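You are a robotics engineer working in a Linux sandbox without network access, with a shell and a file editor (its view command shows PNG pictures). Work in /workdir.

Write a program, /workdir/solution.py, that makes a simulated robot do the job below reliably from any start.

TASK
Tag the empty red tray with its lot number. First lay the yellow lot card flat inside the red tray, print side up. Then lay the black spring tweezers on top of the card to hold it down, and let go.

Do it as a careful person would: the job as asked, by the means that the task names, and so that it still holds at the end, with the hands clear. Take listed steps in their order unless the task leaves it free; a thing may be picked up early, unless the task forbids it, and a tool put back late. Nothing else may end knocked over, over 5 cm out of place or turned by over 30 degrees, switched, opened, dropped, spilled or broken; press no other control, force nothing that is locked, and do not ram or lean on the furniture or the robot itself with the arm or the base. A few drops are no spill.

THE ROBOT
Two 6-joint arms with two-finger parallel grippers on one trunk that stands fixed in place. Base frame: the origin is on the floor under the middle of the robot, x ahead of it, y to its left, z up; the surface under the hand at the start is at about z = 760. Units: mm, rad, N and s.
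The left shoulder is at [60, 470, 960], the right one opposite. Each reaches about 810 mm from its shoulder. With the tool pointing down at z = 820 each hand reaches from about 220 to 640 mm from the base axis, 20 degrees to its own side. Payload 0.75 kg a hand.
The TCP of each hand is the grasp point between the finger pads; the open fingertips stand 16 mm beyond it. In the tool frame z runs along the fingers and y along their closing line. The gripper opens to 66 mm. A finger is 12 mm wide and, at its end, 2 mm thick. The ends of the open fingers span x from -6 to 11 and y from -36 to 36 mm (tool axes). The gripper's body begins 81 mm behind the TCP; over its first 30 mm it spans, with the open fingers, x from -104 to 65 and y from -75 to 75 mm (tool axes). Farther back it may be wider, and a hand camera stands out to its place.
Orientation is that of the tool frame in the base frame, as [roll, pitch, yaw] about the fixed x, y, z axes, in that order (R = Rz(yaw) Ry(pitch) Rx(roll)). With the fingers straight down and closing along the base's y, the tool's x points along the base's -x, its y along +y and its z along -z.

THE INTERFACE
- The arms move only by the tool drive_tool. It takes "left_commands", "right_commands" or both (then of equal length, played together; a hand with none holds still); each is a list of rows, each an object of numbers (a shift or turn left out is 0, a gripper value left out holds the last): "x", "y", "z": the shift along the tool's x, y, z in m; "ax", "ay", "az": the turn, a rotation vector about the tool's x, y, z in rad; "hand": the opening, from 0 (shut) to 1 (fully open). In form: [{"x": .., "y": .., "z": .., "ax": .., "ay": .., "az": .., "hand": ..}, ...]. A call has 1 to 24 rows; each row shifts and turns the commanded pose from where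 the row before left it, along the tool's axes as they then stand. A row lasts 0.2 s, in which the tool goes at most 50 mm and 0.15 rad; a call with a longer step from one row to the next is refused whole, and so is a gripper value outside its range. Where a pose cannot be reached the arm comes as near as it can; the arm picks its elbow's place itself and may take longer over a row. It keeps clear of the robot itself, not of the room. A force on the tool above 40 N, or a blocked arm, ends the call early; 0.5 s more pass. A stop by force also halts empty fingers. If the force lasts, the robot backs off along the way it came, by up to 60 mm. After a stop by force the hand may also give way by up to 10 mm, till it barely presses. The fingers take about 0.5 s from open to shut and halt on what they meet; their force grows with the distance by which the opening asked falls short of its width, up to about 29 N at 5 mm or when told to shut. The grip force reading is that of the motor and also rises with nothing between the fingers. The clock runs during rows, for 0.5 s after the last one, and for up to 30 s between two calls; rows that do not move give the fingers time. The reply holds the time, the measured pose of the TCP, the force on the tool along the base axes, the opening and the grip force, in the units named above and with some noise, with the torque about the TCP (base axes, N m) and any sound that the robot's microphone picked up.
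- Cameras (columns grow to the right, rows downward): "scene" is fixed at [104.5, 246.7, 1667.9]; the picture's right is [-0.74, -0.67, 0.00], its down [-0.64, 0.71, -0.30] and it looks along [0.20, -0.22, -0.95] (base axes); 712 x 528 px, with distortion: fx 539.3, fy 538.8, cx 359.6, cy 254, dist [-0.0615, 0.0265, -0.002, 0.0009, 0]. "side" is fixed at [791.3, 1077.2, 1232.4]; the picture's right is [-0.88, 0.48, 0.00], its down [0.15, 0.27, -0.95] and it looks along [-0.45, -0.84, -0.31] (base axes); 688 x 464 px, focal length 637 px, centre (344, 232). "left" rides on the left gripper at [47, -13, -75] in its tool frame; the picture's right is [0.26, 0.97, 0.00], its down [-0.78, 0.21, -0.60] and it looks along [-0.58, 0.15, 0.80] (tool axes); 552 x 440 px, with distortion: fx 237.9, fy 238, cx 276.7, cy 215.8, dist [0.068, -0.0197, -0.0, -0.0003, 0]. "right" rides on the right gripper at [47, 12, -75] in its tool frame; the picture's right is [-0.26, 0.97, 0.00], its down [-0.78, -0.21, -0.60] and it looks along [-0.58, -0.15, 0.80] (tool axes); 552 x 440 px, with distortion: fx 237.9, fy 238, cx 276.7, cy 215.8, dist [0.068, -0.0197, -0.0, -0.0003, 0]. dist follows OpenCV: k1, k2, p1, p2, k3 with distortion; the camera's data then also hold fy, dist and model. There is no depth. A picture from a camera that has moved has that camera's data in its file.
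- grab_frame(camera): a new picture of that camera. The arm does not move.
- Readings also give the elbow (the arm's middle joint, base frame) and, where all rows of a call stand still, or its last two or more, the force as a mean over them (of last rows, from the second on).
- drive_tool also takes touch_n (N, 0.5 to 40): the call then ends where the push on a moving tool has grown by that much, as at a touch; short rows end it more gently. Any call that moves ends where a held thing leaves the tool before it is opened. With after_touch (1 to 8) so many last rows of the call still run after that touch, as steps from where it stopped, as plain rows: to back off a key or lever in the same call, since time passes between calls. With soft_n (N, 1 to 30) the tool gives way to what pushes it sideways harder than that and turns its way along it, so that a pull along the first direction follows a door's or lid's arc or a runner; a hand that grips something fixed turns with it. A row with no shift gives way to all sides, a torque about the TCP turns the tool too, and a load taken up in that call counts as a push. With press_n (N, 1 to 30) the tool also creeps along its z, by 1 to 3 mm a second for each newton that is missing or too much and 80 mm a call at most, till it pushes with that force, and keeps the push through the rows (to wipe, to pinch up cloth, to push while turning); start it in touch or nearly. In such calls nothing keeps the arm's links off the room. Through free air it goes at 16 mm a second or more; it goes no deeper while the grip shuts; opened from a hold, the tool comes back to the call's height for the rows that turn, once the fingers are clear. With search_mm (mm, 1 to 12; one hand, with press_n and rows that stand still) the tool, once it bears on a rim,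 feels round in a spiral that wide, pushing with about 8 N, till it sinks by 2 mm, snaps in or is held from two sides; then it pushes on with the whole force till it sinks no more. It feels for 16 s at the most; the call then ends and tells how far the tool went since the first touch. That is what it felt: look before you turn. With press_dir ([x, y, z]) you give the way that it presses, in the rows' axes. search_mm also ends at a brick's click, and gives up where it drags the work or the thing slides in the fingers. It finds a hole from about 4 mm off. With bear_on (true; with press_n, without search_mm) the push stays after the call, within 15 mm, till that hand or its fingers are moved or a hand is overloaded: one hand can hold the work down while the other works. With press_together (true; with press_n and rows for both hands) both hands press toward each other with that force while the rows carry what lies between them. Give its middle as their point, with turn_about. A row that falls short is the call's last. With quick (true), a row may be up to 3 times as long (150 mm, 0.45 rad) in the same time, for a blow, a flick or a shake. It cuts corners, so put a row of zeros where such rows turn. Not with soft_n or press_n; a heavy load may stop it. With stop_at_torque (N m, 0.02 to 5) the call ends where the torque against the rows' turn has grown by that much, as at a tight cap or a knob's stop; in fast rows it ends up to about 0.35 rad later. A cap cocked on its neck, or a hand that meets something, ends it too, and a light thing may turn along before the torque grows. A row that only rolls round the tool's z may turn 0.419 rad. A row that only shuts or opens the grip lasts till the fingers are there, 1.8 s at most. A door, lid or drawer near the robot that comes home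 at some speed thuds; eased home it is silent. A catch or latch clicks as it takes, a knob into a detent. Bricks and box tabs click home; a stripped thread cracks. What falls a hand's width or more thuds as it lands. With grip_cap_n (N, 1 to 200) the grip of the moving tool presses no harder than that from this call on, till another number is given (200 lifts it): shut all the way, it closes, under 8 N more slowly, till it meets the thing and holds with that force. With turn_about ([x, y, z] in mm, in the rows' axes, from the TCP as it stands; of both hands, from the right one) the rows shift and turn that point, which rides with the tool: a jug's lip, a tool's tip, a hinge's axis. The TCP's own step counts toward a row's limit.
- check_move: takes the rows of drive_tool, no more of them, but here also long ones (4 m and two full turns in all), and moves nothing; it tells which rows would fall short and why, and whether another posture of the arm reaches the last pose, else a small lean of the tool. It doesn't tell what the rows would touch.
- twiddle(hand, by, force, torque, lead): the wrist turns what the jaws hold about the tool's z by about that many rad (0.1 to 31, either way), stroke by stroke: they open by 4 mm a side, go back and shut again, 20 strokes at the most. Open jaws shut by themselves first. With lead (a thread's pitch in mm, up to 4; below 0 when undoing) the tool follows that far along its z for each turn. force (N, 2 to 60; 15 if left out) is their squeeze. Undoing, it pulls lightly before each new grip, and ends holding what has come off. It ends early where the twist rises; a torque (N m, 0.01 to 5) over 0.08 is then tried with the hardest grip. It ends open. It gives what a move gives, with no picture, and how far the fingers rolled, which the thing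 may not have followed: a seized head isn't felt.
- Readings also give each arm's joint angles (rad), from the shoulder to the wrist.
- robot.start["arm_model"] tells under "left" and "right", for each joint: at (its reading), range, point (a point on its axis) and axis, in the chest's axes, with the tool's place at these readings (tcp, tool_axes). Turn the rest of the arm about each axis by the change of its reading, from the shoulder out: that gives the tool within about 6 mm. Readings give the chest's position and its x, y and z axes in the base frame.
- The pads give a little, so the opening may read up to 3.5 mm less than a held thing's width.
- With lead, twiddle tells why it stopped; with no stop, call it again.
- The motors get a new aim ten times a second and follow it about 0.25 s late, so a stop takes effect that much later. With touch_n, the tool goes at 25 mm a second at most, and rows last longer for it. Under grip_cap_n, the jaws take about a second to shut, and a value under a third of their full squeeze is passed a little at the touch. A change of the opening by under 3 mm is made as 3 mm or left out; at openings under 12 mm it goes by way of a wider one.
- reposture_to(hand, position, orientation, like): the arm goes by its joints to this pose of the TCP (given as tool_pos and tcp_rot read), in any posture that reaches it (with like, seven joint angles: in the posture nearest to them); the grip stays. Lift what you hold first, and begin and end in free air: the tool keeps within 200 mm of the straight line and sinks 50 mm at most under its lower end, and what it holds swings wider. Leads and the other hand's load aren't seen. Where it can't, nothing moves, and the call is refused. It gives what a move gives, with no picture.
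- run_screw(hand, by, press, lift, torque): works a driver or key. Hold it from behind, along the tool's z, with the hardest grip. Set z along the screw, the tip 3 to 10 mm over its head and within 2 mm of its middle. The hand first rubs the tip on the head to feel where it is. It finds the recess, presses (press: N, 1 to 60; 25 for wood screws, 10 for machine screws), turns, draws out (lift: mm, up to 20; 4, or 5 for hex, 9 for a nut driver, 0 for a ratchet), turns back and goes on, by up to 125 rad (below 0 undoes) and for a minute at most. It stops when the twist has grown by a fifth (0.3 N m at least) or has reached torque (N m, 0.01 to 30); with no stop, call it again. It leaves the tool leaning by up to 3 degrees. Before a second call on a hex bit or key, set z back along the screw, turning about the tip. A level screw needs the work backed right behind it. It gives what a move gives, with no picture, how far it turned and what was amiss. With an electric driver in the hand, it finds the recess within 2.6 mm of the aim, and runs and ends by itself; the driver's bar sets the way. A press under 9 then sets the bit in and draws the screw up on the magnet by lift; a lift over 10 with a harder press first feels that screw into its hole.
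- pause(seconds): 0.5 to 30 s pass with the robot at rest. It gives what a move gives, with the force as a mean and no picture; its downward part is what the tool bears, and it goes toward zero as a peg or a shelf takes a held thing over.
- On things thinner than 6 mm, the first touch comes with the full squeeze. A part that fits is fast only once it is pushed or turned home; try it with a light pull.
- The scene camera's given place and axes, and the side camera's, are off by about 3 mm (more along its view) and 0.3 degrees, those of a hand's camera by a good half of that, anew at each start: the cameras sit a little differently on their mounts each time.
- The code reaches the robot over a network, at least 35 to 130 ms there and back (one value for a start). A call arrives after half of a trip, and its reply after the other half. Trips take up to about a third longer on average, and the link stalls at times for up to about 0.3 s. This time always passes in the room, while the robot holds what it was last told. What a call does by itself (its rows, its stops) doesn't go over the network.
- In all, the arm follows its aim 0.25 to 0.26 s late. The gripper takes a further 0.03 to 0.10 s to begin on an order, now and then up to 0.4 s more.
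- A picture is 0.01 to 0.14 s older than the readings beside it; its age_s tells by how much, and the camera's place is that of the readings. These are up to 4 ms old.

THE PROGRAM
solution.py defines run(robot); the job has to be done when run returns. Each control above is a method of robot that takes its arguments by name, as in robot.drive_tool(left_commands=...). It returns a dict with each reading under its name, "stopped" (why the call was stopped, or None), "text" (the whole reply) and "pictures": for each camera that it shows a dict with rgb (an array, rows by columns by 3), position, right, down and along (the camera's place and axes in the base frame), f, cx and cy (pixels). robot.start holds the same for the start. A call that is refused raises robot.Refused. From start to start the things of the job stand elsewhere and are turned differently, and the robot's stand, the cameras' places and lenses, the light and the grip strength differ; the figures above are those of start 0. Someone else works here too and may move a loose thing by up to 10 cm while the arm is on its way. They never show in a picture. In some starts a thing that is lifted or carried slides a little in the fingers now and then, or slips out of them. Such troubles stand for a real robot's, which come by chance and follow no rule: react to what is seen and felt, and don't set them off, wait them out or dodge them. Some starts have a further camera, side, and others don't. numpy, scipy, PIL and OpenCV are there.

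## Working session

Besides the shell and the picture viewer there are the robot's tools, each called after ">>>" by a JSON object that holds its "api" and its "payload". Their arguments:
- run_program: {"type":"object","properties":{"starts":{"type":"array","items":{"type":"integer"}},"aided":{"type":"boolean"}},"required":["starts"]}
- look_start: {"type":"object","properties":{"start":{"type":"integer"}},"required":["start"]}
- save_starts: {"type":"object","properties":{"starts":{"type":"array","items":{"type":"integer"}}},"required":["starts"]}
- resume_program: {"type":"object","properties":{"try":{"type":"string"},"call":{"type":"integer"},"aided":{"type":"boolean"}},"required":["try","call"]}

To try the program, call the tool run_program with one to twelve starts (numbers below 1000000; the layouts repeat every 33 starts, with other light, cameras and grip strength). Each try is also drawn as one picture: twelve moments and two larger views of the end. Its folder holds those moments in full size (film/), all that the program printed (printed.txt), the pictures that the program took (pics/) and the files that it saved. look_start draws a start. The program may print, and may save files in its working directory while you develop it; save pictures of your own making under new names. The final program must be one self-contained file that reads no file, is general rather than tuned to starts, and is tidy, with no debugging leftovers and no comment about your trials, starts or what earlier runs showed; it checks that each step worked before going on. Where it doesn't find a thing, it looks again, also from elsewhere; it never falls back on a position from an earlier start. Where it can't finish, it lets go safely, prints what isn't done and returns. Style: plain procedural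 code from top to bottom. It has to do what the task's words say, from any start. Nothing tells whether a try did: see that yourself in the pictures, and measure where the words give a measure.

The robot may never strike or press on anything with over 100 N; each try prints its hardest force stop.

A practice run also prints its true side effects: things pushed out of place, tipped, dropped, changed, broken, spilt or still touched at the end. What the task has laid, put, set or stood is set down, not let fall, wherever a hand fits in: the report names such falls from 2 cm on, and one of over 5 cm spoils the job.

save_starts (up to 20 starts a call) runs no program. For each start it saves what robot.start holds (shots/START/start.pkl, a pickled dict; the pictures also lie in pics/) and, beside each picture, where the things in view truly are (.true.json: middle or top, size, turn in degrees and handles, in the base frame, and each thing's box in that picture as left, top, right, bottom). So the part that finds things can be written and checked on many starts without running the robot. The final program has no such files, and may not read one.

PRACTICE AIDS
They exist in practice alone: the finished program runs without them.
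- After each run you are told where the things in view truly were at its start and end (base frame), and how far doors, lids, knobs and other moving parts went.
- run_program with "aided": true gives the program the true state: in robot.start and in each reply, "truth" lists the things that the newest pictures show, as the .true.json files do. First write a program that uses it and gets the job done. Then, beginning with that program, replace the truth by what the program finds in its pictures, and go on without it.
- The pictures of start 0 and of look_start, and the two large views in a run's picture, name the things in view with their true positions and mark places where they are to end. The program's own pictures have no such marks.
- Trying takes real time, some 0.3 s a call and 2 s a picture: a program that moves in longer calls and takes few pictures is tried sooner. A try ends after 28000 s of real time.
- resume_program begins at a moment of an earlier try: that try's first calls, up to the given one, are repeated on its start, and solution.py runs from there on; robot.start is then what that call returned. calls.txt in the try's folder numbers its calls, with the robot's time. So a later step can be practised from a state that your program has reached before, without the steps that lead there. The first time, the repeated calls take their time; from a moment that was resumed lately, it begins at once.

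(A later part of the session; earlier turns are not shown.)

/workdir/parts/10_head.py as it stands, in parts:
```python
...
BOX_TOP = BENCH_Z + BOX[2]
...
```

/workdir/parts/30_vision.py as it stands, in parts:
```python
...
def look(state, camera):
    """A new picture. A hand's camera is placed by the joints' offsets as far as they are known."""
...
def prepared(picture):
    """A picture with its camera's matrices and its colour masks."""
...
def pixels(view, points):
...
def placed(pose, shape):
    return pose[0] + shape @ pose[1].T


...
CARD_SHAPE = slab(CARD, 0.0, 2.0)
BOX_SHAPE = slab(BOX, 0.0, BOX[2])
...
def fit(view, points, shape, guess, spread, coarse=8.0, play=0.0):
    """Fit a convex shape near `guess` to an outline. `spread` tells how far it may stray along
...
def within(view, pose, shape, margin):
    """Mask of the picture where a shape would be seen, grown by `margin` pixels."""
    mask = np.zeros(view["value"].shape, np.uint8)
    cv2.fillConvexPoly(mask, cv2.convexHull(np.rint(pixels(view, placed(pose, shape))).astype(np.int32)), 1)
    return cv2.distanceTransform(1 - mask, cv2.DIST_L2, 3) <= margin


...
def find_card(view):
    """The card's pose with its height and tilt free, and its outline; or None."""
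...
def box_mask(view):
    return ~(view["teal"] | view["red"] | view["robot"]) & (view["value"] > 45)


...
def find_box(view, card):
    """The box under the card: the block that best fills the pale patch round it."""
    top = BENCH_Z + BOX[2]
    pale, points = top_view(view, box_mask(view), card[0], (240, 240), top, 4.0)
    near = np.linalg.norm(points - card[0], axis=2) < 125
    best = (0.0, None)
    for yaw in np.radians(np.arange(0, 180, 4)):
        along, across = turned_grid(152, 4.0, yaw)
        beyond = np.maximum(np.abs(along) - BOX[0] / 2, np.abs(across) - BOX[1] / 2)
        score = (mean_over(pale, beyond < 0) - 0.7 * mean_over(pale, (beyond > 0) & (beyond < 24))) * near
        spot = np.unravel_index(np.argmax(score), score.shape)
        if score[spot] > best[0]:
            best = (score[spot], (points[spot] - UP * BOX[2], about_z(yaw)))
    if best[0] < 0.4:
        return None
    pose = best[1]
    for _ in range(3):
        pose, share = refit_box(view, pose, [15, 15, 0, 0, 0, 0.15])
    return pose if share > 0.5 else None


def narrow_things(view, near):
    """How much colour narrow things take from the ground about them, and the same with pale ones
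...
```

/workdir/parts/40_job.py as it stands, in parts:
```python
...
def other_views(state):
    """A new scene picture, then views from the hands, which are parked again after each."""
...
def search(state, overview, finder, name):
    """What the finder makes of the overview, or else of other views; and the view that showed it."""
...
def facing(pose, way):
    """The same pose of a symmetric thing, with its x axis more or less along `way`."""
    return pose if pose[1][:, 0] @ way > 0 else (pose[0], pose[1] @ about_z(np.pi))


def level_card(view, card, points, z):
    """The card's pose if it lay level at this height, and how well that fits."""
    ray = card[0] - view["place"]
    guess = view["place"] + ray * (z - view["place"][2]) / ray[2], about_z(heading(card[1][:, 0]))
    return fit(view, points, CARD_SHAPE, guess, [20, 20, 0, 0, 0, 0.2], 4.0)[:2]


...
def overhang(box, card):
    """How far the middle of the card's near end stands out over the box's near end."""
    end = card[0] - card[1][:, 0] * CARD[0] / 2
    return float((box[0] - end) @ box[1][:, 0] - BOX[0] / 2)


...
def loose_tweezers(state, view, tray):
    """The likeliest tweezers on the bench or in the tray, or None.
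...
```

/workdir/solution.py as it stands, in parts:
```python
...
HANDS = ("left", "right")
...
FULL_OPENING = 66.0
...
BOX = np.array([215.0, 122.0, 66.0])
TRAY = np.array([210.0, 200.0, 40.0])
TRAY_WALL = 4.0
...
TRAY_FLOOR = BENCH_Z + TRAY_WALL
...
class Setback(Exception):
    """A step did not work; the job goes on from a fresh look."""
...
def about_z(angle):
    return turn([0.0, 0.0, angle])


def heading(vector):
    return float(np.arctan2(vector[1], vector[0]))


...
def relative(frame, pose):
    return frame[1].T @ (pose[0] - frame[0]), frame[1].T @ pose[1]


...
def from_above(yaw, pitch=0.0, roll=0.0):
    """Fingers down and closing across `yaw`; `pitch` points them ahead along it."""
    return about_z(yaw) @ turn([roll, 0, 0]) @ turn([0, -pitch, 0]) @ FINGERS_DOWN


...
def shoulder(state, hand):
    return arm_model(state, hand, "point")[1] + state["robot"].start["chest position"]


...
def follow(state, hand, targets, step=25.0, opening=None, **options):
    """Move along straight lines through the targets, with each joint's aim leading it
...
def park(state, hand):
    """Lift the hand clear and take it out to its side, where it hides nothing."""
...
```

```bash
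cd /workdir && cat parts/40_job.py
```

```text
# ------------------------------------------------------- surveying the bench

def other_views(state):
    """A new scene picture, then views from the hands, which are parked again after each."""
    yield look(state, "scene")
    for hand, y in (("left", 300.0), ("left", 80.0), ("right", -150.0)):
        follow(state, hand, [(np.array([330.0, y, 1040.0]), from_above(0.0, -0.25))], 40.0, FULL_OPENING)
        view = look(state, hand)
        park(state, hand)
        yield view


def search(state, overview, finder, name):
    """What the finder makes of the overview, or else of other views; and the view that showed it."""
    for views in ([overview], other_views(state)):
        for view in views:
            found = finder(view)
            if found:
                return found, view
    raise Setback(name + " cannot be found")


def facing(pose, way):
    """The same pose of a symmetric thing, with its x axis more or less along `way`."""
    return pose if pose[1][:, 0] @ way > 0 else (pose[0], pose[1] @ about_z(np.pi))


def level_card(view, card, points, z):
    """The card's pose if it lay level at this height, and how well that fits."""
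    ray = card[0] - view["place"]
    guess = view["place"] + ray * (z - view["place"][2]) / ray[2], about_z(heading(card[1][:, 0]))
    return fit(view, points, CARD_SHAPE, guess, [20, 20, 0, 0, 0, 0.2], 4.0)[:2]


def room_in_tray(tray, points):
    """How far the points keep from the tray's walls, at the least."""
    local = (points - tray[0]) @ tray[1]
    return float((TRAY[:2] / 2 - TRAY_WALL - np.abs(local[:, :2])).min())


def survey(state):
    """Find the tray and the card, and tell what the card lies on."""
    for hand in HANDS:
        park(state, hand)
    overview = look(state, "scene")
    tray, _ = search(state, overview, find_tray, "the red tray")
    found, view = search(state, overview, find_card, "the yellow card")
    scene = {"view": overview, "tray": tray, "card": found[0], "on": None}
    card, share = level_card(view, *found, TRAY_FLOOR)
    print("survey tray", tray[0], round(np.degrees(heading(tray[1][:, 0]))), "card", found[0][0], "room %.1f share %.2f" % (room_in_tray(tray, placed(card, CARD_SHAPE)), share))  #DEV
    if room_in_tray(tray, placed(card, CARD_SHAPE)) > -TRAY_WALL:
        return dict(scene, card=card, on="tray")
    card, _ = level_card(view, *found, BOX_TOP)
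    box = find_box(view, card)
    if box is not None and (np.abs(relative(box, card)[0][:2]) < BOX[:2] / 2).all():
        box = facing(box, box[0] - shoulder(state, "left"))
        return dict(scene, card=facing(card, box[1][:, 0]), box=box, on="box")
    return scene


def sight_card(state, hand, card, play, limit, hidden="robot"):
    """Learn from a hand's picture of the card how the hand stands to it, and return the card's pose.
    `play` is how far the joints' offsets are still in doubt, `limit` how far off the card may seem."""
    view = look(state, hand)
    before = card[0] - tool_pose(state, hand)[0]
    points = card_outline(view, card, 2.5 * limit, view[hidden])
    pose, share, change = fit(view, points, CARD_SHAPE, card, [2.5, 2.5, 0, 0, 0, 0.012], 1.5 * limit, play)
    state["offsets"][hand] += change
    off = np.linalg.norm(pose[0] - tool_pose(state, hand)[0] - before)
    print("  sight", hand, len(points), "share %.2f off %.1f" % (share, off), "thing", pose[0] - card[0], "offsets", np.degrees(state["offsets"][hand]))  #DEV
    if share < 0.6 or off > limit:
        state["offsets"][hand] -= change
        raise Unseen("the %s hand does not see the card where it was" % hand)
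    return pose


def check_card_unmoved(state, card):
    view = look(state, "scene")
    points = card_outline(view, card, 60, view["robot"])
    pose, share, _ = fit(view, points, CARD_SHAPE, card, [30, 30, 0, 0, 0, 0.2], 20.0)
    print("  unmoved?", pose[0] - card[0], share)  #DEV
    if share > 0.6 and np.linalg.norm(pose[0] - card[0]) > 6:
        raise Setback("the card has been moved")


def first_sight(state, hand, card, poses, opening):
    """Learn the joints' offsets afresh from the card, from the first of these poses that shows it."""
    state["offsets"][hand] = np.zeros(6)
    for pose in poses:
        follow(state, hand, [pose], 38.0, opening, grip_cap_n=200)
        try:
            seen = sight_card(state, hand, card, 1.0, 45)
        except Unseen:
            seen = None
        check_card_unmoved(state, card)
        if seen is not None:
            return seen
    raise Setback("the %s hand does not find the card" % hand)


# ------------------------------------------------------------ sliding the card

def overhang(box, card):
    """How far the middle of the card's near end stands out over the box's near end."""
    end = card[0] - card[1][:, 0] * CARD[0] / 2
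    return float((box[0] - end) @ box[1][:, 0] - BOX[0] / 2)


def tip_depth(rotation, opening):
    """How far the lowest corner of the fingertips lies below the TCP."""
    corners = np.array([[x, y * (opening / 2 + 2), TIP] for x in (-6, 11) for y in (-1, 1)])
    return float(-(corners @ rotation[2]).min())


def slide_card(state, card, goal, hand):
    """Press two fingertips on the card and slide it to the goal."""
    spread = 40.0
    for pitch in np.radians([14, 28]):
        rotation = from_above(heading(-card[1][:, 0]), pitch)
        spot = placed(card, np.array([15.0, 0.0, 2.0])) - rotation @ np.array([2.5, 0.0, TIP])
        grip = relative(card, (np.r_[spot[:2], card[0][2] + 2 + tip_depth(rotation, spread)], rotation))
        if within_reach(state, hand, [raised(attached(card, grip), 70), raised(attached(goal, grip), 40)]):
            break
    card = first_sight(state, hand, card, [raised(attached(card, grip), height) for height in (70, 95, 55)], spread)
    follow(state, hand, [raised(attached(card, grip), 30)], 15.0)
    card = sight_card(state, hand, card, 0.4, 10)
    press = touch_down(state, hand, attached(card, grip))[0] + 4.0
    beyond = 5.0 * (goal[0] - card[0]) / max(10.0, np.linalg.norm(goal[0] - card[0]))
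    follow(state, hand, [raised(attached(card, grip), -press),
                         raised(attached((goal[0] + beyond, goal[1]), grip), -press)], 8.0)
    print("  slid", tool_pose(state, hand)[0] - attached(goal, grip)[0], state["reading"][hand + "_wrist_force"])  #DEV
    follow(state, hand, [raised(tool_pose(state, hand), 40)], 10.0)


# ------------------------------------------------------------- moving the card

GRASP_SLOPE = np.radians(33)
CARD_GAP = 36.0
CARD_BITE = np.array([2.0, 7.0, 2.0])       # where the card's edge is to lie between the open fingers
# The way down into the tray: the fingertips' height over its floor, the fingers' slope
# in degrees, how far they have drawn back, and their opening.
LAYING = [(70, 36, 0, 0), (50, 37, 0, 0), (36, 42, 0, 0), (25, 50, 0, 0), (17, 58, 0, 14), (12, 67, 6, 20)]


def card_grasp(card, skew, back=0.0):
    """The left hand's pose for the card's near end. A skewed hand takes it nearer to its corner."""
    rotation = from_side("left", heading(card[1][:, 0]) + skew, GRASP_SLOPE)
    edge = placed(card, np.array([-CARD[0] / 2, -45.0 * skew, 1.0]))
    return edge - rotation @ (CARD_BITE + [0, 0, back]), rotation


def grasp_skew(state, card):
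    for skew in np.radians([0, 10, -10, 20, -20, 30, -30]):
        if within_reach(state, "left", [raised(card_grasp(card, skew, 70), 35), card_grasp(card, skew),
                                       raised(card_grasp(card, skew, -12), 95)]):
            return skew
    return None


def take_card(state, card, skew):
    """Pinch the overhanging end and lift it, turning the card about its far end.
    Returns the card's pose in the tool frame."""
    lookouts = [raised(card_grasp(card, skew, back), height) for back, height in ((70, 35), (100, 20), (60, 55))]
    surveyed, card = card, first_sight(state, "left", card, lookouts, CARD_GAP)
    settle(state, "left", card_grasp(card, skew, 28), 2.5)
    check_card_unmoved(state, surveyed)
    card = sight_card(state, "left", card, 0.5, 10)
    settle(state, "left", card_grasp(card, skew), 1.5, 8.0)
    card = sight_card(state, "left", card, 0.3, 6)
    grasp = card_grasp(card, skew)
    correct(state, "left", grasp[0], 2.0)
    print("  at card: edge", relative(tool_pose(state, "left"), (placed(card, np.array([-CARD[0] / 2, -45.0 * skew, 1.0])), card[1]))[0])  #DEV
    set_opening(state, "left", 0.0)
    if not holding(state):
        put_card_back(state, [grasp])
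        raise Setback("the fingers have missed the card")
    ahead = level_dir(heading(grasp[1][:, 2]))
    pinch = grasp[0] + grasp[1] @ CARD_BITE
    length = ((placed(card, CARD_SHAPE) - pinch) @ ahead).max()
    arc = [(grasp[0] + length * (UP * np.sin(angle) + ahead * 0.5 * (1 - np.cos(angle))), grasp[1])
           for angle in np.linspace(0, GRASP_SLOPE, 5)]
    arc.append(raised(arc[-1], 18))
    state["put back"] = lambda: put_card_back(state, arc)
    follow(state, "left", arc[1:], 12.0)
    tipped = turn(np.cross(UP, ahead) * GRASP_SLOPE)
    return CARD_BITE * [1, 0, 1] + grasp[1].T @ tipped @ (card[0] - pinch), grasp[1].T @ tipped @ card[1]


def put_card_back(state, arc):
    """Go back along the arc on which the card was lifted, let go and draw the fingers off it."""
    pose = tool_pose(state, "left")
    if np.linalg.norm(pose[0][:2] - arc[-1][0][:2]) > 25:
        follow(state, "left", [raised(pose, max(0.0, arc[-1][0][2] - pose[0][2])), arc[-1]])
    lower = [step for step in arc[:0:-1] if step[0][2] < tool_pose(state, "left")[0][2] + 3]
    follow(state, "left", lower + arc[:1], 10.0)
    set_opening(state, "left", CARD_GAP, grip_cap_n=200)
    state["put back"] = None
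    follow(state, "left", [(arc[0][0] - 45 * level_dir(heading(arc[0][1][:, 2])) + 8 * UP, arc[0][1])], 10.0)


def card_in_hand(state, view, held):
    """The held card's pose in the tool frame, as the scene camera sees it if it can."""
    if not holding(state):
        raise Setback("the card has slipped from the hand")
    tool = tool_pose(state, "left")
    card = attached(tool, held)
    pinch = (tool[0] + tool[1] @ [0, 0, TIP], card[1])
    middle = relative(pinch, card)[0]
    pose, share, _ = fit(view, card_outline(view, card, 20, view["robot"]), CARD_SHAPE + middle, pinch,
                         [5, 5, 1, 0.03, 0.1, 0.2], 10.0)
    print("  held", relative(tool, (placed(pose, middle), pose[1]))[0], np.degrees(turn_vector(card[1].T @ pose[1])), "share %.2f" % share)  #DEV
    return relative(tool, (placed(pose, middle), pose[1])) if share > 0.6 else held


def laying_way(tray, held, azimuth):
    """The hand's poses over the tray and down into it, for a card pointing along `azimuth`."""
    ahead, side = level_dir(azimuth), from_side("left", azimuth, 0.0)[:, 0]
    local = placed(held, CARD_SHAPE) - [0, 0, TIP]
    corners = np.outer(local[:, 2], ahead) + np.outer(local[:, 0], side)
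    tips = np.r_[tray[0][:2], TRAY_FLOOR] - corners.mean(0)
    while room_in_tray(tray, tips + ahead + corners) > 17:
        tips = tips + ahead
    length = local[:, 2].max()
    hover = (length * np.sin(np.radians(LAYING[0][1])) + TRAY[2] + 22, LAYING[0][1], 0, 0)
    way = []
    for height, slope, back, _ in [hover] + LAYING:
        rotation = from_side("left", azimuth, np.radians(slope))
        lean = min(height / length, np.sin(np.radians(slope)))
        forth = 0.5 * length * (1 - np.sqrt(1 - lean ** 2)) - back
        way.append((tips + UP * height + ahead * forth - TIP * rotation[:, 2], rotation))
    return way


def laying_azimuth(state, tray, held):
    """A way to point the card: along the tray's sides if the arm reaches so, and turned little."""
    now = heading(tool_pose(state, "left")[1][:, 2])
    square = now + wrap(heading(tray[1][:, 0]) - now, np.pi / 2)
    for azimuth in ([square] if square > now - 0.3 else []) + list(now + np.radians(np.arange(0, 61, 10))):
        way = laying_way(tray, held, azimuth)
        if within_reach(state, "left", way + [raised(way[-1], 60)]):
            return azimuth
    raise Setback("the tray is out of reach")


def lay_card(state, tray, held):
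    """Carry the card over the tray, set its far end on the floor and let the near end down."""
    azimuth = laying_azimuth(state, tray, held)
    hover = laying_way(tray, held, azimuth)[0]
    start = tool_pose(state, "left")
    follow(state, "left", [(np.r_[hover[0][:2], max(hover[0][2], start[0][2])], hover[1]), hover], 25.0)
    view = look(state, "scene")
    held = card_in_hand(state, view, held)
    tray, share, _ = fit(view, tray_outline(view, tray, 80), TRAY_SHAPE, tray, [40, 40, 0, 0, 0, 0.3], 25.0)
    if share < 0.5:
        raise Setback("the tray is no longer where it was")
    way = laying_way(tray, held, azimuth)
    print("lay", round(np.degrees(azimuth)), tray[0], "share %.2f" % share)  #DEV
    settle(state, "left", way[1], 3.0, 14.0)
    for pose, (_, _, _, opening) in zip(way[2:], LAYING[1:]):
        if opening:
            state["put back"] = None
        follow(state, "left", [pose], 6.0, opening, grip_cap_n=8)
        print("  laying", tool_pose(state, "left")[0] - pose[0], state["reading"]["left_width"], state["reading"]["left_gripper_force"], state["reading"]["left_wrist_force"])  #DEV
        _truth()  #DEV
    follow(state, "left", [raised(way[-1], 60)], 15.0, grip_cap_n=200)


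def move_card(state, scene):
    if scene["on"] != "box":
        raise Setback("the card lies where it cannot be taken")
    box, card = scene["box"], scene["card"]
    skew = grasp_skew(state, card)
    askew = abs(wrap(heading(card[1][:, 0]) - heading(box[1][:, 0])))
    print("card: overhang %.1f askew %.1f skew" % (overhang(box, card), np.degrees(askew)), skew)  #DEV
    if skew is None or overhang(box, card) - 38 * np.sin(askew) < 10:
        nearer = -14.0 * np.sign(box[1][0, 1])
        goal = placed(box, np.array([(CARD[0] - BOX[0]) / 2 - 24, nearer, BOX[2]])), box[1]
        slide_card(state, card, goal, "right")
        return
    lay_card(state, scene["tray"], take_card(state, card, skew))


# --------------------------------------------------------- moving the tweezers

# Flat tweezers are held where the sprung leg stands high, so that it lies deep between the fingers;
# tweezers on their side are held where they balance. The other places serve beside a wall.
HOLDS = {False: (0.0, -15.0, -35.0), True: (-10.0, 14.0, -35.0)}
TWEEZERS_GAP = {False: 21.0, True: 28.0}
CAMERA_POINTS = np.array([[68.0, y, -72.0] for y in (-35, -13, 10)])


def tweezers_grip(hold, gap, yaw, pitch, roll):
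    """The hand's pose in the tweezers' frame, with the fingertips on the ground on both sides of them."""
    rotation = from_above(yaw, pitch, roll)
    spot = np.array([hold, 0.0, 0.0]) - rotation @ np.array([2.5, 0.0, TIP])
    return np.r_[spot[:2], tip_depth(rotation, gap)], rotation


def free_room(view, tray, pose):
    """For each pixel, how many mm it is from anything on the bench but the tray and the tweezers."""
    known = within(view, pose, slab(np.array([150.0, 26.0]), 0, 20), 2) | within(view, tray, TRAY_SHAPE, 3)
    clutter = ndimage.binary_opening(~view["teal"] & ~known)
    scale = np.linalg.norm(pose[0] - view["place"]) / view["matrix"][0, 0]
    return (ndimage.distance_transform_edt(~clutter) - ndimage.distance_transform_edt(clutter)) * scale


def clearance(view, room, tray, grasp, gap):
    """How far the hand keeps from the tray's walls and from other things, taken as 52 mm high."""
    points = placed(grasp, np.vstack([finger_shape(gap, -1), finger_shape(gap, 1), CAMERA_POINTS]))
    ground = np.c_[points[:, :2], np.full(len(points), BENCH_Z)]
    heights = points[:, 2] - BENCH_Z
    others = np.max([sample(view, room, points, 50.0), sample(view, room, ground, 50.0), heights - 52], 0)
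    outside = (np.abs((points - tray[0]) @ tray[1])[:, :2] - TRAY[:2] / 2).max(1)
    if room_in_tray(tray, placed(grasp, UP * TIP)[None]) > -TRAY_WALL / 2:
        outside = -TRAY_WALL - outside
    return float(min(others.min(), np.maximum(outside, heights - TRAY[2] - 2).min()))


def ways_to_reach(state, pose, holds, gap, clear_at):
    """The grips at which the left hand reaches the tweezers, best first: those with room about them,
    upright ones, and those that have not failed yet."""
    outward = heading(pose[0] - shoulder(state, "left")) - heading(pose[1][:, 0])
    plans = []
    for (rank, hold), yaw, pitch, roll in product(enumerate(holds), (0.0, np.pi), np.radians([0, 14, 27]),
                                                  np.radians([0, 10, -10, 18, -18, 26, -26, 33, -33])):
        way = (hold, gap, yaw, pitch, roll)
        clear = clear_at(attached(pose, tweezers_grip(*way)), gap)
        cost = (2 * max(0.0, 5 - clear) + 7 * rank + 12 * abs(roll) + 8 * pitch + 0.5 * abs(wrap(yaw - outward))
                + 3 * state["failed ways"].count(way))
        if clear > 0:
            plans.append(dict(cost=cost, way=way, grip=tweezers_grip(*way), hold=hold, gap=gap, roll=roll))
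    for plan in sorted(plans, key=lambda plan: plan["cost"]):
        grasp = attached(pose, plan["grip"])
        if within_reach(state, "left", [lookout(grasp, 110), grasp]):
            yield plan


def tweezers_rest(state, scene, pose, grip):
    """How the tweezers are to lie on the card, in its frame: a little toward the tray's middle,
    and with the least turn that the arm can make; or None."""
    card = scene["card"]
    middle = np.r_[np.clip(relative(card, scene["tray"])[0][0], -6.0, 6.0), 0.0, 2.0]
    rests = [(abs(wrap(heading(card[1][:, 0]) + way + slant - heading(pose[1][:, 0]))) + 6 * abs(slant), way + slant)
             for way in (0.0, np.pi) for slant in (0.0, 0.35, -0.35)]
    for _, yaw in sorted(rests):
        rest = middle, about_z(yaw)
        release = attached(attached(card, rest), grip)
        if within_reach(state, "left", [raised(attached(pose, grip), 120), raised(release, 120), release]):
            return rest
    return None


def plan_pinch(state, scene, tweezers, clear_at):
    """How to pinch the tweezers and lay them on the card; or None."""
    pose, on_side = tweezers["pose"], tweezers["on_side"]
    for plan in ways_to_reach(state, pose, HOLDS[on_side], TWEEZERS_GAP[on_side], clear_at):
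        rest = tweezers_rest(state, scene, pose, plan["grip"])
        if rest is not None:
            return dict(plan, rest=rest)
    return None


def way_into_the_open(tweezers, plan, clear_at):
    """The shortest sideways shift that gives an upright hand room at the tweezers.
    None if there is no such shift, or no need for it."""
    pose, gap = tweezers["pose"], TWEEZERS_GAP[tweezers["on_side"]]
    upright = tweezers_grip(plan["hold"], gap, 0.0, 0.0, 0.0)
    best = (max(5.0, clear_at(attached(pose, upright), gap) + 6), None)
    for shift in np.outer([20, -20, 30, -30, 40, -40], pose[1][:, 1]):
        way = [(pose[0] + part * shift, pose[1]) for part in (0.3, 0.6, 1.0)]
        gain = min(14.0, clear_at(attached(way[-1], upright), gap))
        if gain > best[0] and min(clear_at(attached(step, plan["grip"]), plan["gap"]) for step in way) > 0:
            best = (gain, shift)
    print("drag", best)  #DEV
    return best[1]


def lookout(grasp, back):
    """A pose so far behind the grasp from which the hand's camera sees the whole of the tweezers."""
    return moved(grasp, np.array([0.15 * back, 0.0, -back, 0.0, 0.0, 0.0]))


def spot_tweezers(state, tweezers, grip):
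    """The tweezers as the hand's camera shows them from above the grip, or else from nearer or farther."""
    middle, axis = tweezers["pose"][0], tweezers["pose"][1][:, 0]
    for back in (110.0, 80.0, 150.0):
        pose = lookout(attached(tweezers["pose"], grip), back)
        if not within_reach(state, "left", [pose]):
            continue
        follow(state, "left", [pose], 40.0, 50.0, grip_cap_n=200)
        for seen in find_tweezers(look(state, "left"), middle, (45, 45), middle[2], 0.08, tweezers["steepest"]):
            if abs(seen["pose"][1][:, 0] @ axis) > 0.93:
                print("  tweezers found", back, relative(tweezers["pose"], seen["pose"])[0], seen["pose"][1][:, 0] @ axis, seen["on_side"], "lean %.2f" % seen["lean"])  #DEV
                return seen
    state["mistaken"].append(middle)
    raise Setback("the tweezers are not where they seemed to be")


def approach_tweezers(state, tweezers, plan):
    """Come down to just above the tweezers, looking on the way.
    Returns the hand's pose for the grip, and how high they lie there if they lean on something."""
    grip, axis = plan["grip"], tweezers["pose"][1][:, 0]
    state["failed ways"].append(plan["way"])
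    tweezers = spot_tweezers(state, tweezers, grip)
    for height in (62.0, 26.0):
        settle(state, "left", raised(attached(facing(tweezers["pose"], axis), grip), height), 3.0, 15.0,
               max(plan["gap"], 14.0))
        view = look(state, "left")
        seen = match_tweezers(view, narrow_things(view, tweezers["pose"][0])[0], tweezers)
        print("  tweezers seen", relative(tweezers["pose"], seen["pose"])[0], "likeness %.2f lean %.2f" % (seen["likeness"], seen["lean"]))  #DEV
        along, across, _ = relative(tweezers["pose"], seen["pose"])[0]
        if seen["likeness"] < 0.5 or abs(along) > 22 or abs(across) > 10:
            raise Setback("the tweezers are no longer where they were")
        # From so near, one end is out of sight: the picture tells little about their place lengthwise.
        middle = seen["pose"][0] - seen["pose"][1][:, 0] * (along - np.clip(along, -1.5, 1.5))
        tweezers = dict(seen, pose=(middle, seen["pose"][1]))
    state["failed ways"].pop()
    rise = np.sin(tweezers["lean"]) * np.sign(tweezers["pose"][1][:, 0] @ axis)
    return attached(facing(tweezers["pose"], axis), grip), TWEEZERS_HALF * abs(rise) + plan["hold"] * rise


def pinch_tweezers(state, tweezers, plan):
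    """Shut the fingers on the tweezers, lightly if the hand leans: a hard squeeze would twist them over.
    Returns the hand's pose for the grip."""
    grasp, height = approach_tweezers(state, tweezers, plan)
    if height > 12:
        settle(state, "left", raised(grasp, height - 6), 2.0, 8.0)
    else:
        rest_on(state, "left", grasp)
    set_opening(state, "left", 0.0, grip_cap_n=8 if plan["roll"] else 200)
    print("tweezers width", state["reading"]["left_width"], tool_pose(state, "left")[0] - grasp[0])  #DEV
    _truth("taken")  #DEV
    if not holding(state):
        release_tweezers(state, plan["gap"])
        raise Setback("the fingers have missed the tweezers")
    return grasp


def release_tweezers(state, gap):
    set_opening(state, "left", gap + 3)
    state["put back"] = None
    follow(state, "left", [raised(tool_pose(state, "left"), 25), raised(tool_pose(state, "left"), 80)], 15.0)


def drag_tweezers(state, tweezers, plan, shift):
    """Draw the tweezers aside: between the fingers, or under them where there is no room for that."""
    if plan["gap"]:
        start = pinch_tweezers(state, tweezers, plan)
        start = np.r_[start[0][:2], tool_pose(state, "left")[0][2] + 2.0], start[1]
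        state["drags"] += 1
    else:
        start, height = approach_tweezers(state, tweezers, plan)
        settle(state, "left", raised(start, height + 20), 1.5, 8.0, 0.0)
        start = raised(start, height + 4 - touch_down(state, "left", raised(start, height + 4))[0])
    _truth("pressed")  #DEV
    follow(state, "left", [start, (start[0] + shift, start[1])], 6.0)
    _truth("dragged")  #DEV
    release_tweezers(state, plan["gap"])


def carry_height(plan):
    """High enough to clear the tray's rim even if the tweezers swing down in the fingers."""
    return TRAY[2] + TWEEZERS_HALF + abs(plan["hold"]) + 8


def set_tweezers_down(state, release, plan):
    """Come down from above until the tweezers or the fingertips touch, let go and lift the hand."""
    pose = tool_pose(state, "left")
    if np.linalg.norm(pose[0][:2] - release[0][:2]) > 25:
        above = raised(release, carry_height(plan))
        follow(state, "left", [raised(pose, max(0.0, above[0][2] - pose[0][2])), above])
    settle(state, "left", raised(release, 20), 5.0, 15.0)
    rest_on(state, "left", release)
    _truth("set")  #DEV
    if not holding(state):
        raise Setback("the tweezers have slipped from the hand")
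    release_tweezers(state, plan["gap"])


def lay_tweezers(state, card, tweezers, plan):
    """Pinch the tweezers, carry them over the tray's rim and set them down on the card."""
    grasp = pinch_tweezers(state, tweezers, plan)
    state["put back"] = lambda: set_tweezers_down(state, grasp, plan)
    follow(state, "left", [raised(grasp, carry_height(plan))], 15.0)
    if not holding(state):
        raise Setback("the tweezers are not in the hand")
    above = raised(attached(attached(card, plan["rest"]), plan["grip"]), carry_height(plan) - 4)
    _drop(state, above)  #DEV
    follow(state, "left", [above])
    _truth("carried")  #DEV
    if not holding(state):
        raise Setback("the tweezers have slipped from the hand")
    card = sight_card(state, "left", card, 0.5, 22, "grey")
    set_tweezers_down(state, attached(attached(card, plan["rest"]), plan["grip"]), plan)
    state["laid"] = True
    _again(state)  #DEV


def tweezers_on_card(scene):
    card = scene["card"]
    return any((np.abs(relative(card, tweezers["pose"])[0][:2]) < CARD / 2 - (35, 12)).all()
               and abs(supported(tweezers, scene["tray"])["lean"]) < 0.15 and tweezers["likeness"] > 0.68
               for tweezers in find_tweezers(scene["view"], card[0], (70, 70), TRAY_FLOOR + 2))


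def loose_tweezers(state, view, tray):
    """The likeliest tweezers on the bench or in the tray, or None.
    A place counts for less each time that the hand has found none there."""
    def trust(tweezers):
        misses = sum(np.linalg.norm(tweezers["pose"][0][:2] - place[:2]) < 25 for place in state["mistaken"])
        return tweezers["likeness"] - 0.1 * misses

    tweezers = max(find_tweezers(view, np.array([450.0, 0.0, 0.0]), (195, 560), BENCH_Z), key=trust, default=None)
    if tweezers is None or trust(tweezers) < 0.65:
        return None
    middle, rotation = tweezers["pose"]
    z = TRAY_FLOOR + 1 if room_in_tray(tray, middle[None]) > 0 else BENCH_Z
    ray = middle - view["place"]
    return supported(dict(tweezers, pose=(view["place"] + ray * (z - view["place"][2]) / ray[2], rotation)), tray)


def move_tweezers(state, scene):
    """Lay the tweezers on the card; first draw them into the open if an upright hand has no room."""
    tray = scene["tray"]
    state["laid"] = False
    tweezers, view = search(state, scene["view"], lambda view: loose_tweezers(state, view, tray), "the tweezers")
    clear_at = partial(clearance, view, free_room(view, tray, tweezers["pose"]), tray)
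    pinch = plan_pinch(state, scene, tweezers, clear_at)
    plan = pinch or next(ways_to_reach(state, tweezers["pose"], (-22.0, 0.0), 0.0, clear_at), None)
    if plan is None:
        raise Setback("the hand cannot get at the tweezers")
    print("way %.1f clear %.1f gap %d hold %d" % (plan["cost"], clear_at(attached(tweezers["pose"], plan["grip"]), plan["gap"]), plan["gap"], plan["hold"]), np.degrees(plan["way"][2:]))  #DEV
    cramped = not pinch or (pinch["roll"] and state["drags"] < 3 and abs(tweezers["lean"]) < 0.15)
    shift = way_into_the_open(tweezers, plan, clear_at) if cramped else None
    print("tweezers", tweezers["pose"][0], tweezers["on_side"], "lean %.2f like %.2f" % (tweezers["lean"], tweezers["likeness"]), "cramped", bool(cramped))  #DEV
    if shift is not None:
        drag_tweezers(state, tweezers, plan, shift)
    elif pinch:
        lay_tweezers(state, scene["card"], tweezers, pinch)
    else:
        raise Setback("the tweezers cannot be drawn into the open")


# --------------------------------------------------------------------- the job

def let_go(state):
    """Set down whatever may still be in the left hand."""
    if state["put back"] and holding(state):
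        state["put back"]()
    elif state["reading"]["left_width"] < 15:
        set_opening(state, "left", 28.0, grip_cap_n=200)
    state["put back"] = None


def feel_empty_grip(state):
    set_opening(state, "left", 0.0, grip_cap_n=200)
    state["empty grip"] = state["reading"]["left_gripper_force"]
    print("empty grip", state["empty grip"], state["reading"]["left_width"])  #DEV


def run(robot):
    state = new_state(robot)
    missing = "the card is not in the tray, and the tweezers are not on it"
    for _ in range(14):
        try:
            let_go(state)
            scene = survey(state)
            if state["empty grip"] is None:
                feel_empty_grip(state)
            if scene["on"] != "tray":
                move_card(state, scene)
            elif not (state["laid"] and tweezers_on_card(scene)):
                missing = "the tweezers have not been laid on the card"
                move_tweezers(state, scene)
            else:
                print("The card lies in the tray and the tweezers lie on it.")
                return
        except Setback as setback:
            print("Setback:", setback)
    try:
        let_go(state)
        for hand in HANDS:
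            park(state, hand)
    except Setback as setback:
        print("Setback:", setback)
    print("Not done: %s." % missing)
```

```bash
cd /workdir && cat t26.py && cat dev.py && cat rep.py
```

```text
import sys,pickle,builtins,glob,time
src=''.join(open(f).read() for f in sorted(glob.glob('parts/*.py')))
exec(src)
def print(*a,**k): pass
P=builtins.print
np.set_printoptions(precision=1,suppress=True,linewidth=200)
S=pickle.load(open('set2.pkl','rb')); R=[]
for s in S:
    if len(sys.argv)>1 and s['name'] not in sys.argv[1:]: continue
    c=[t for t in s['T'] if 'route' in t['name']]; tr=[t for t in s['T'] if 'tray' in t['name'] and 'top' in t]
    v=prepared(s['pic']); msg=[]
    tray=find_tray(v)
    if tray is None: msg.append('no tray')
    elif tr and np.linalg.norm(tray[0][:2]-tr[0]['top'][:2])>11: msg.append('tray off %s'%(tray[0]-tr[0]['top']))
    f=find_card(v)
    if f is None: msg.append('no card')
    elif c:
        card,sh=level_card(v,*f,BOX_TOP); e=card[0]-c[0]['centre']
        if np.linalg.norm(e[:2])>11: msg.append('card off %s'%e)
        box=find_box(v,card)
        if box is None: msg.append('no box')
        else:
            box=facing(box,np.array([0,-1.,0])); oh=overhang(box,facing(card,box[1][:,0])); R.append(oh)
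            if abs(oh-17)>5: msg.append('overhang %.1f'%oh)
    if msg or len(sys.argv)>1: P(s['name'],'parked' if s['parked'] else '',msg)
P(len(R),np.mean(R),np.std(R))

# ---- development wrapper
import pickle as _pk, traceback as _tb
np.set_printoptions(precision=2, suppress=True, linewidth=170)
_LOG = []
import builtins as _bi
_OUT = open('trace.txt', 'w')
def print(*a, **k):
    _bi.print('[%d]' % len(_LOG), *a, file=_OUT, flush=True)
    if str(a[0]).startswith(('Setback', 'Not', 'The')): _bi.print(' '.join(map(str, a))[:100])
class _Rob:
    def __init__(s, r): s._r = r; s.start = r.start; s.Refused = r.Refused; s.last = r.start
    def __getattr__(s, n):
        f = getattr(s._r, n)
        def call(*a, **k):
            out = f(*a, **k)
            if 'left_tool_pos' in out: s.last = out
            _LOG.append(dict(call=n, args=k, r={x: y for x, y in out.items()}, last={x: y for x, y in s.last.items() if x not in ('text', 'pictures', 'truth')}))
            if n == 'drive_tool':
                snd = [l for l in out['text'].split('\n') if 'sound' in l or 'heard' in l]
                if snd: print('  SOUND', out['clock'], snd)
            return out
        return call
def _truth(tag=''):
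    for t in _LOG[-1]['r'].get('truth', []):
        if 'centre' in t and 'size' in t and (('route' in t['name'] and not tag) or (tag and t['name'] == 'tweezers')): print('   truth', tag, len(_LOG), t['name'][-8:], t['centre'], t['yaw'], t['tilt'], t['foot_top_z'])
_DROPS = [0]
def _drop(state, end):
    if _DROPS[0] <= 0: return
    _DROPS[0] -= 1
    rng = np.random.default_rng()
    a = tool_pose(state, "left")
    if np.linalg.norm(a[0] - end[0]) < 90: end = (end[0] + np.r_[rng.uniform(-40, 40), 170, 0], end[1])
    p = displaced(a, difference(a, end) * rng.uniform(0.15, 1.0))
    p = raised(moved(p, np.r_[0, 0, 0, rng.choice([0, 0.6, -0.6, 0.8]), rng.uniform(-0.15, 0.15), 0]), 10)
    if not within_reach(state, "left", [p]): p = (p[0], a[1])
    follow(state, "left", [p]); set_opening(state, "left", 30.0); set_opening(state, "left", 30.0)
    _truth("dropped")
    state["put back"] = None; state["drags"] = 0
    raise Setback("test drop")
_AGAIN = [0]
def _again(state):
    if _AGAIN[0] > 0: _AGAIN[0] -= 1; state["laid"] = False
_run = run
def run(robot):
    print('start keys', 'arm_model' in robot.start)
    try: _run(_Rob(robot))
    finally: _pk.dump(dict(start=robot.start, log=_LOG), open('log.pkl', 'wb'))
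import sys,glob,pickle,numpy as np,re
# compact report of a batch of runs
for d in sorted(glob.glob(f'runs/{int(sys.argv[1]):03d}_start*'),key=lambda x:int(x.split('start')[1])):
    t=open(d+'/trace.txt').read().split('\n')
    ev=[re.sub(r'\(the read.*','',l)[:110] for l in t if re.search('Setback|STOP|SOUND|Not done',l)]
    pat=sys.argv[2] if len(sys.argv)>2 else None
    print(d.split('/')[1],'|'.join(ev))
    if pat:
        for l in t:
            if re.search(pat,l): print('    ',l[:150])
```

```bash
cd /workdir && cat > t27.py <<'E'
import sys,pickle,builtins,glob,time
src=''.join(open(f).read() for f in sorted(glob.glob('parts/*.py')))
exec(src)
def print(*a,**k): pass
P=builtins.print
from PIL import Image
S=pickle.load(open('set2.pkl','rb')); tiles=[]
for s in S:
    if s['name'] not in sys.argv[1:]: continue
    c=[t for t in s['T'] if 'route' in t['name']]
    v=prepared(s['pic']); im=np.ascontiguousarray(s['pic']['rgb'].copy())
    im=cv2.resize(im,None,fx=2,fy=2)
    f=find_card(v)
    txt=s['name']
    if f is not None:
        card,sh=level_card(v,*f,BOX_TOP)
        box=find_box(v,card)
        if box is not None:
            cv2.polylines(im,[cv2.convexHull(np.rint(2*pixels(v,placed(box,BOX_SHAPE))).astype(np.int32))],True,(255,0,255),1)
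            box=facing(box,np.array([0,-1.,0])); txt+=' %.0f'%overhang(box,facing(card,box[1][:,0]))
    u=(2*pixels(v,np.array(c[0]['centre'],float))[0]).astype(int) if c else np.array([700,500])
    im=np.pad(im,((200,200),(200,200),(0,0)))
    t=np.ascontiguousarray(im[u[1]+40:u[1]+360,u[0]+40:u[0]+360])
    cv2.putText(t,txt,(4,18),0,0.6,(255,255,255),2); tiles.append(t)
while len(tiles)%4: tiles.append(np.zeros_like(tiles[0]))
Image.fromarray(np.vstack([np.hstack(tiles[i:i+4]) for i in range(0,len(tiles),4)])).save('v/a.png')
E
export OMP_NUM_THREADS=1 OPENBLAS_NUM_THREADS=1; python3 t27.py 1 5 7 10 11 22 24 1032 1042 1044 1047 1056 1092 1093 1079 20
```

```text
(no output)
```

View /workdir/v/a.png

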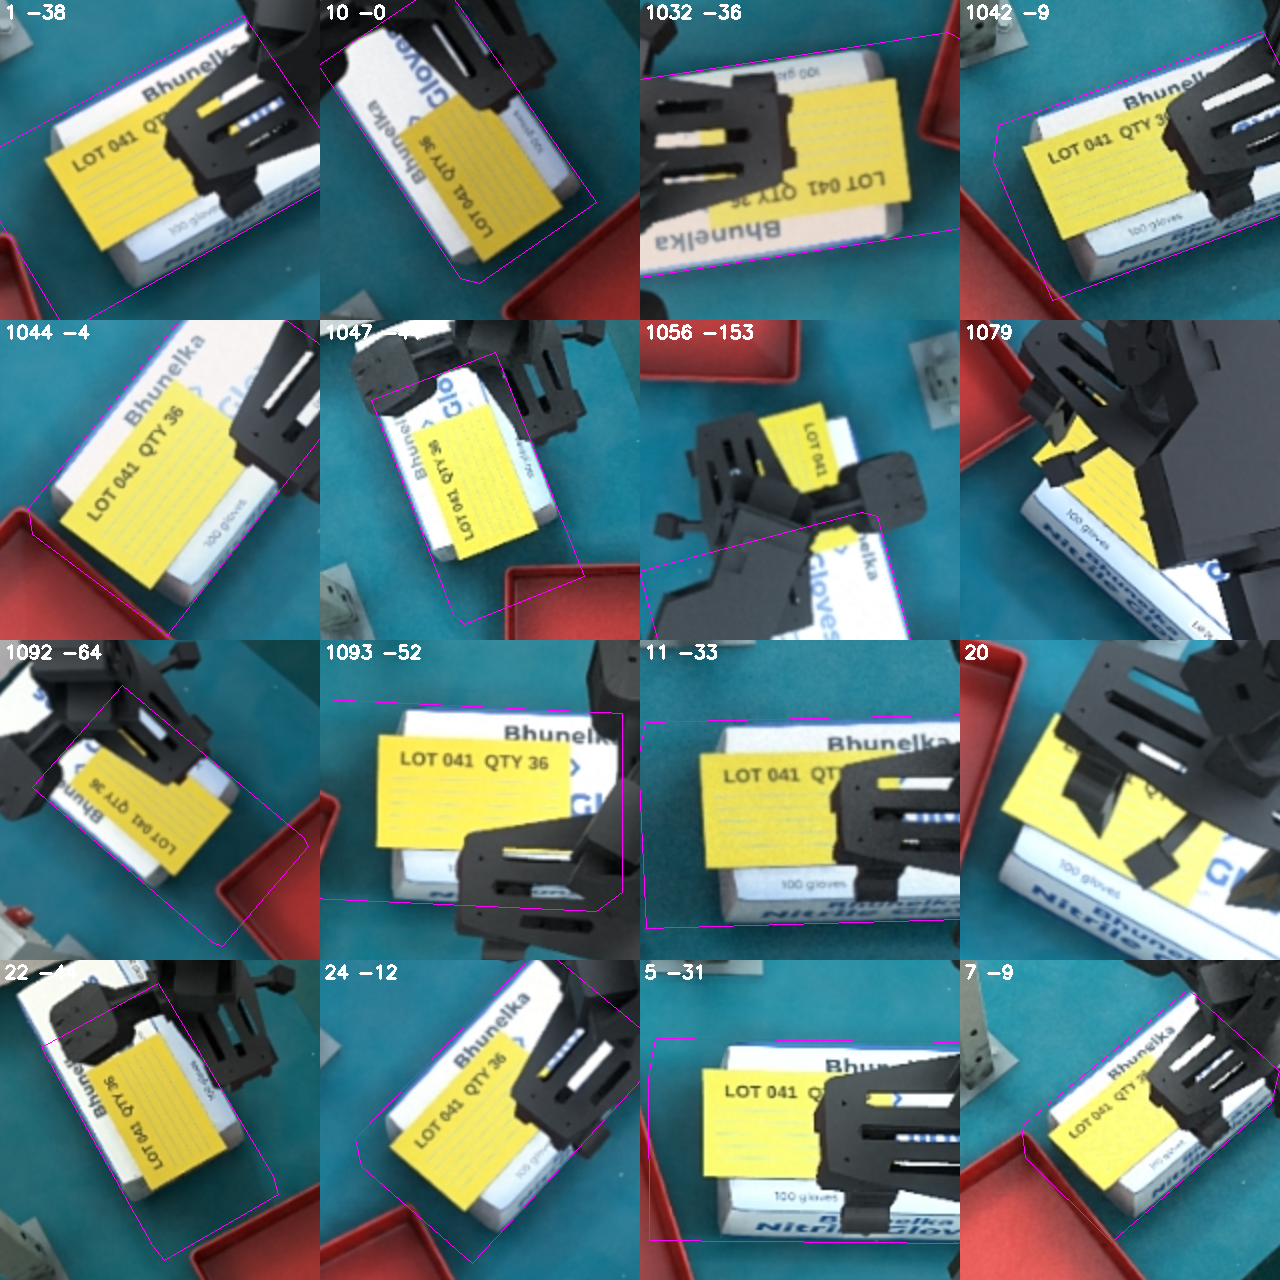

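```bash
cd /workdir && cp -r parts parts_v6 && cat > t28.py <<'E'
import sys,pickle,builtins,glob,time
src=''.join(open(f).read() for f in sorted(glob.glob('parts/*.py')))
exec(src)
def print(*a,**k): pass
P=builtins.print
from multiprocessing import Pool
S=pickle.load(open('set2.pkl','rb'))
def one(i):
    s=S[i]
    v=prepared(s['pic'])
    f=find_card(v)
    if f is None: return None
    card,sh=level_card(v,*f,BOX_TOP)
    box=find_box(v,card)
    if box is None: return None
    box=facing(box,np.array([0,-1.,0])); oh=overhang(box,facing(card,box[1][:,0]))
    m=within(v,box,BOX_SHAPE,0)
    t=ndimage.binary_opening(v['teal']|v['red'],iterations=2)
    return s['name'],s['parked'],round(oh,1),round(float(t[m].mean()),3),round(float(v['robot'][m].mean()),3)
with Pool(4) as p: R=[r for r in p.map(one,range(len(S))) if r]
R.sort(key=lambda r:-r[3])
for r in R[:30]: P(r)
E
export OMP_NUM_THREADS=1 OPENBLAS_NUM_THREADS=1; nproc; time python3 t28.py
```

```text
1
('1092', False, -64.0, 0.33, 0.16)
('1093', False, -52.0, 0.274, 0.205)
('22', False, -43.5, 0.271, 0.131)
('1047', False, -44.0, 0.256, 0.076)
('1', False, -37.5, 0.255, 0.214)
('11', False, -32.6, 0.221, 0.213)
('023_start50', True, 85.0, 0.219, 0.009)
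('5', False, -30.6, 0.216, 0.245)
('1032', False, -36.0, 0.203, 0.267)
('1042', False, -8.9, 0.142, 0.235)
('7', False, -9.5, 0.137, 0.201)
('24', False, -12.0, 0.129, 0.266)
('1056', False, -153.0, 0.101, 0.106)
('1044', False, -4.0, 0.076, 0.145)
('10', False, -0.0, 0.071, 0.191)
('1057', False, 17.8, 0.057, 0.219)
('015_start13', True, 18.6, 0.051, 0.004)
('008_start7', True, 19.9, 0.051, 0.008)
('1051', False, 18.4, 0.05, 0.0)
('029_start196', True, 18.4, 0.049, 0.003)
('017_start51', True, 18.3, 0.049, 0.0)
('013_start5', True, 16.6, 0.048, 0.0)
('027_start137', True, 20.9, 0.047, 0.008)
('027_start121', True, 17.5, 0.046, 0.004)
('016_start44', True, 17.6, 0.046, 0.0)
('028_start146', True, 17.9, 0.045, 0.012)
('008_start4', True, 16.4, 0.045, 0.0)
('029_start150', True, 18.4, 0.044, 0.0)
('024_start68', True, 17.3, 0.044, 0.0)
('028_start141', True, 17.5, 0.043, 0.0)
real	1m7.038s
user	2m6.795s
sys	0m0.929s
```

```bash
cd /workdir && python3 - <<'E'
import re
p='parts/30_vision.py'; s=open(p).read()
s=s.replace('''    return pose if share > 0.5 else None


def narrow_things''','''    unfilled = ndimage.binary_opening(~box_mask(view), iterations=2)[within(view, pose, BOX_SHAPE, 0)]
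    return pose if share > 0.5 and unfilled.sum() < 0.12 * unfilled.size else None


def narrow_things''')
open(p,'w').write(s)
p='parts/40_job.py'; s=open(p).read()
s=s.replace('''    for hand, y in (("left", 300.0), ("left", 80.0), ("right", -150.0)):
        follow(state, hand, [(np.array([330.0, y, 1040.0]), from_above(0.0, -0.25))], 40.0, FULL_OPENING)
''','''    for hand, y in (("left", 300.0), ("left", 60.0), ("right", -150.0)):
        follow(state, hand, [(np.array([360.0, y, 1070.0]), from_above(0.0, 0.1))], 40.0, FULL_OPENING)
''')
a=s.index('def level_card'); b=s.index('def sight_card')
s=s[:a]+'''def level_card(view, card, points, z):
    """The card's pose if it lay level at this height."""
    ray = card[0] - view["place"]
    guess = view["place"] + ray * (z - view["place"][2]) / ray[2], about_z(heading(card[1][:, 0]))
    return fit(view, points, CARD_SHAPE, guess, [20, 20, 0, 0, 0, 0.2], 4.0)[0]


def room_in_tray(tray, points):
    """How far the points keep from the tray's walls, at the least."""
    local = (points - tray[0]) @ tray[1]
    return float((TRAY[:2] / 2 - TRAY_WALL - np.abs(local[:, :2])).min())


def locate_card(state, tray, view):
    """The poses of the card and of the box under it; no box if the card lies in the tray.
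    None if the view shows it in neither place."""
    found = find_card(view)
    if found is None:
        return None
    card = level_card(view, *found, TRAY_FLOOR)
    print("survey tray", tray[0], round(np.degrees(heading(tray[1][:, 0]))), "card", found[0][0], "room %.1f" % room_in_tray(tray, placed(card, CARD_SHAPE)))  #DEV
    if room_in_tray(tray, placed(card, CARD_SHAPE)) > -TRAY_WALL:
        return card, None
    card = level_card(view, *found, BOX_TOP)
    box = find_box(view, card)
    if box is None or (np.abs(relative(box, card)[0][:2]) > BOX[:2] / 2).any():
        return None
    box = facing(box, box[0] - shoulder(state, "left"))
    return facing(card, box[1][:, 0]), box


def survey(state):
    """Park the hands and find the tray, the card and the box on which it may still lie."""
    for hand in HANDS:
        park(state, hand)
    overview = look(state, "scene")
    tray, _ = search(state, overview, find_tray, "the red tray is not in sight")
    (card, box), _ = search(state, overview, partial(locate_card, state, tray),
                            "the yellow card is seen neither on its box nor in the tray")
    return {"view": overview, "tray": tray, "card": card, "box": box}


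'''+s[b:]
s=s.replace('''def search(state, overview, finder, name):''','''def search(state, overview, finder, complaint):''').replace('''raise Setback(name + " cannot be found")''','''raise Setback(complaint)''')
s=s.replace('''    if scene["on"] != "box":
        raise Setback("the card lies where it cannot be taken")
''','''    """Lay the card in the tray; first slide it over the box's end if the fingers cannot get under it."""
''')
s=s.replace('''            if scene["on"] != "tray":''','''            if scene["box"] is not None:''')
s=s.replace('''    tweezers, view = search(state, scene["view"], lambda view: loose_tweezers(state, view, tray), "the tweezers")''','''    tweezers, view = search(state, scene["view"], partial(loose_tweezers, state, tray), "the tweezers are not in sight")''')
s=s.replace('def loose_tweezers(state, view, tray):','def loose_tweezers(state, tray, view):')
s=s.replace('''    for views in ([overview], other_views(state)):
        for view in views:
            found = finder(view)
''','''    for views in ([overview], other_views(state)):
        for view in views:
            found = finder(view)
            if _blind(view, complaint): found = None  #DEV
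''')
open(p,'w').write(s)
s=open('dev.py').read()
s=s.replace("_run = run","""_BLIND = ''
def _blind(view, complaint):
    return bool(_BLIND) and 'play' not in view and any(w in complaint for w in _BLIND.split(','))
_run = run""")
open('dev.py','w').write(s)
E
grep -n '"on"' parts/*; sed -i "s/^_BLIND = ''/_BLIND = 'yellow card,red tray,tweezers'/" dev.py; sh build.sh; sed -i "s/^_BLIND = .*/_BLIND = ''/" dev.py; grep -n "_BLIND" solution.py
```

```text
1361:_BLIND = 'yellow card,red tray,tweezers'
1363:    return bool(_BLIND) and 'play' not in view and any(w in complaint for w in _BLIND.split(','))
```

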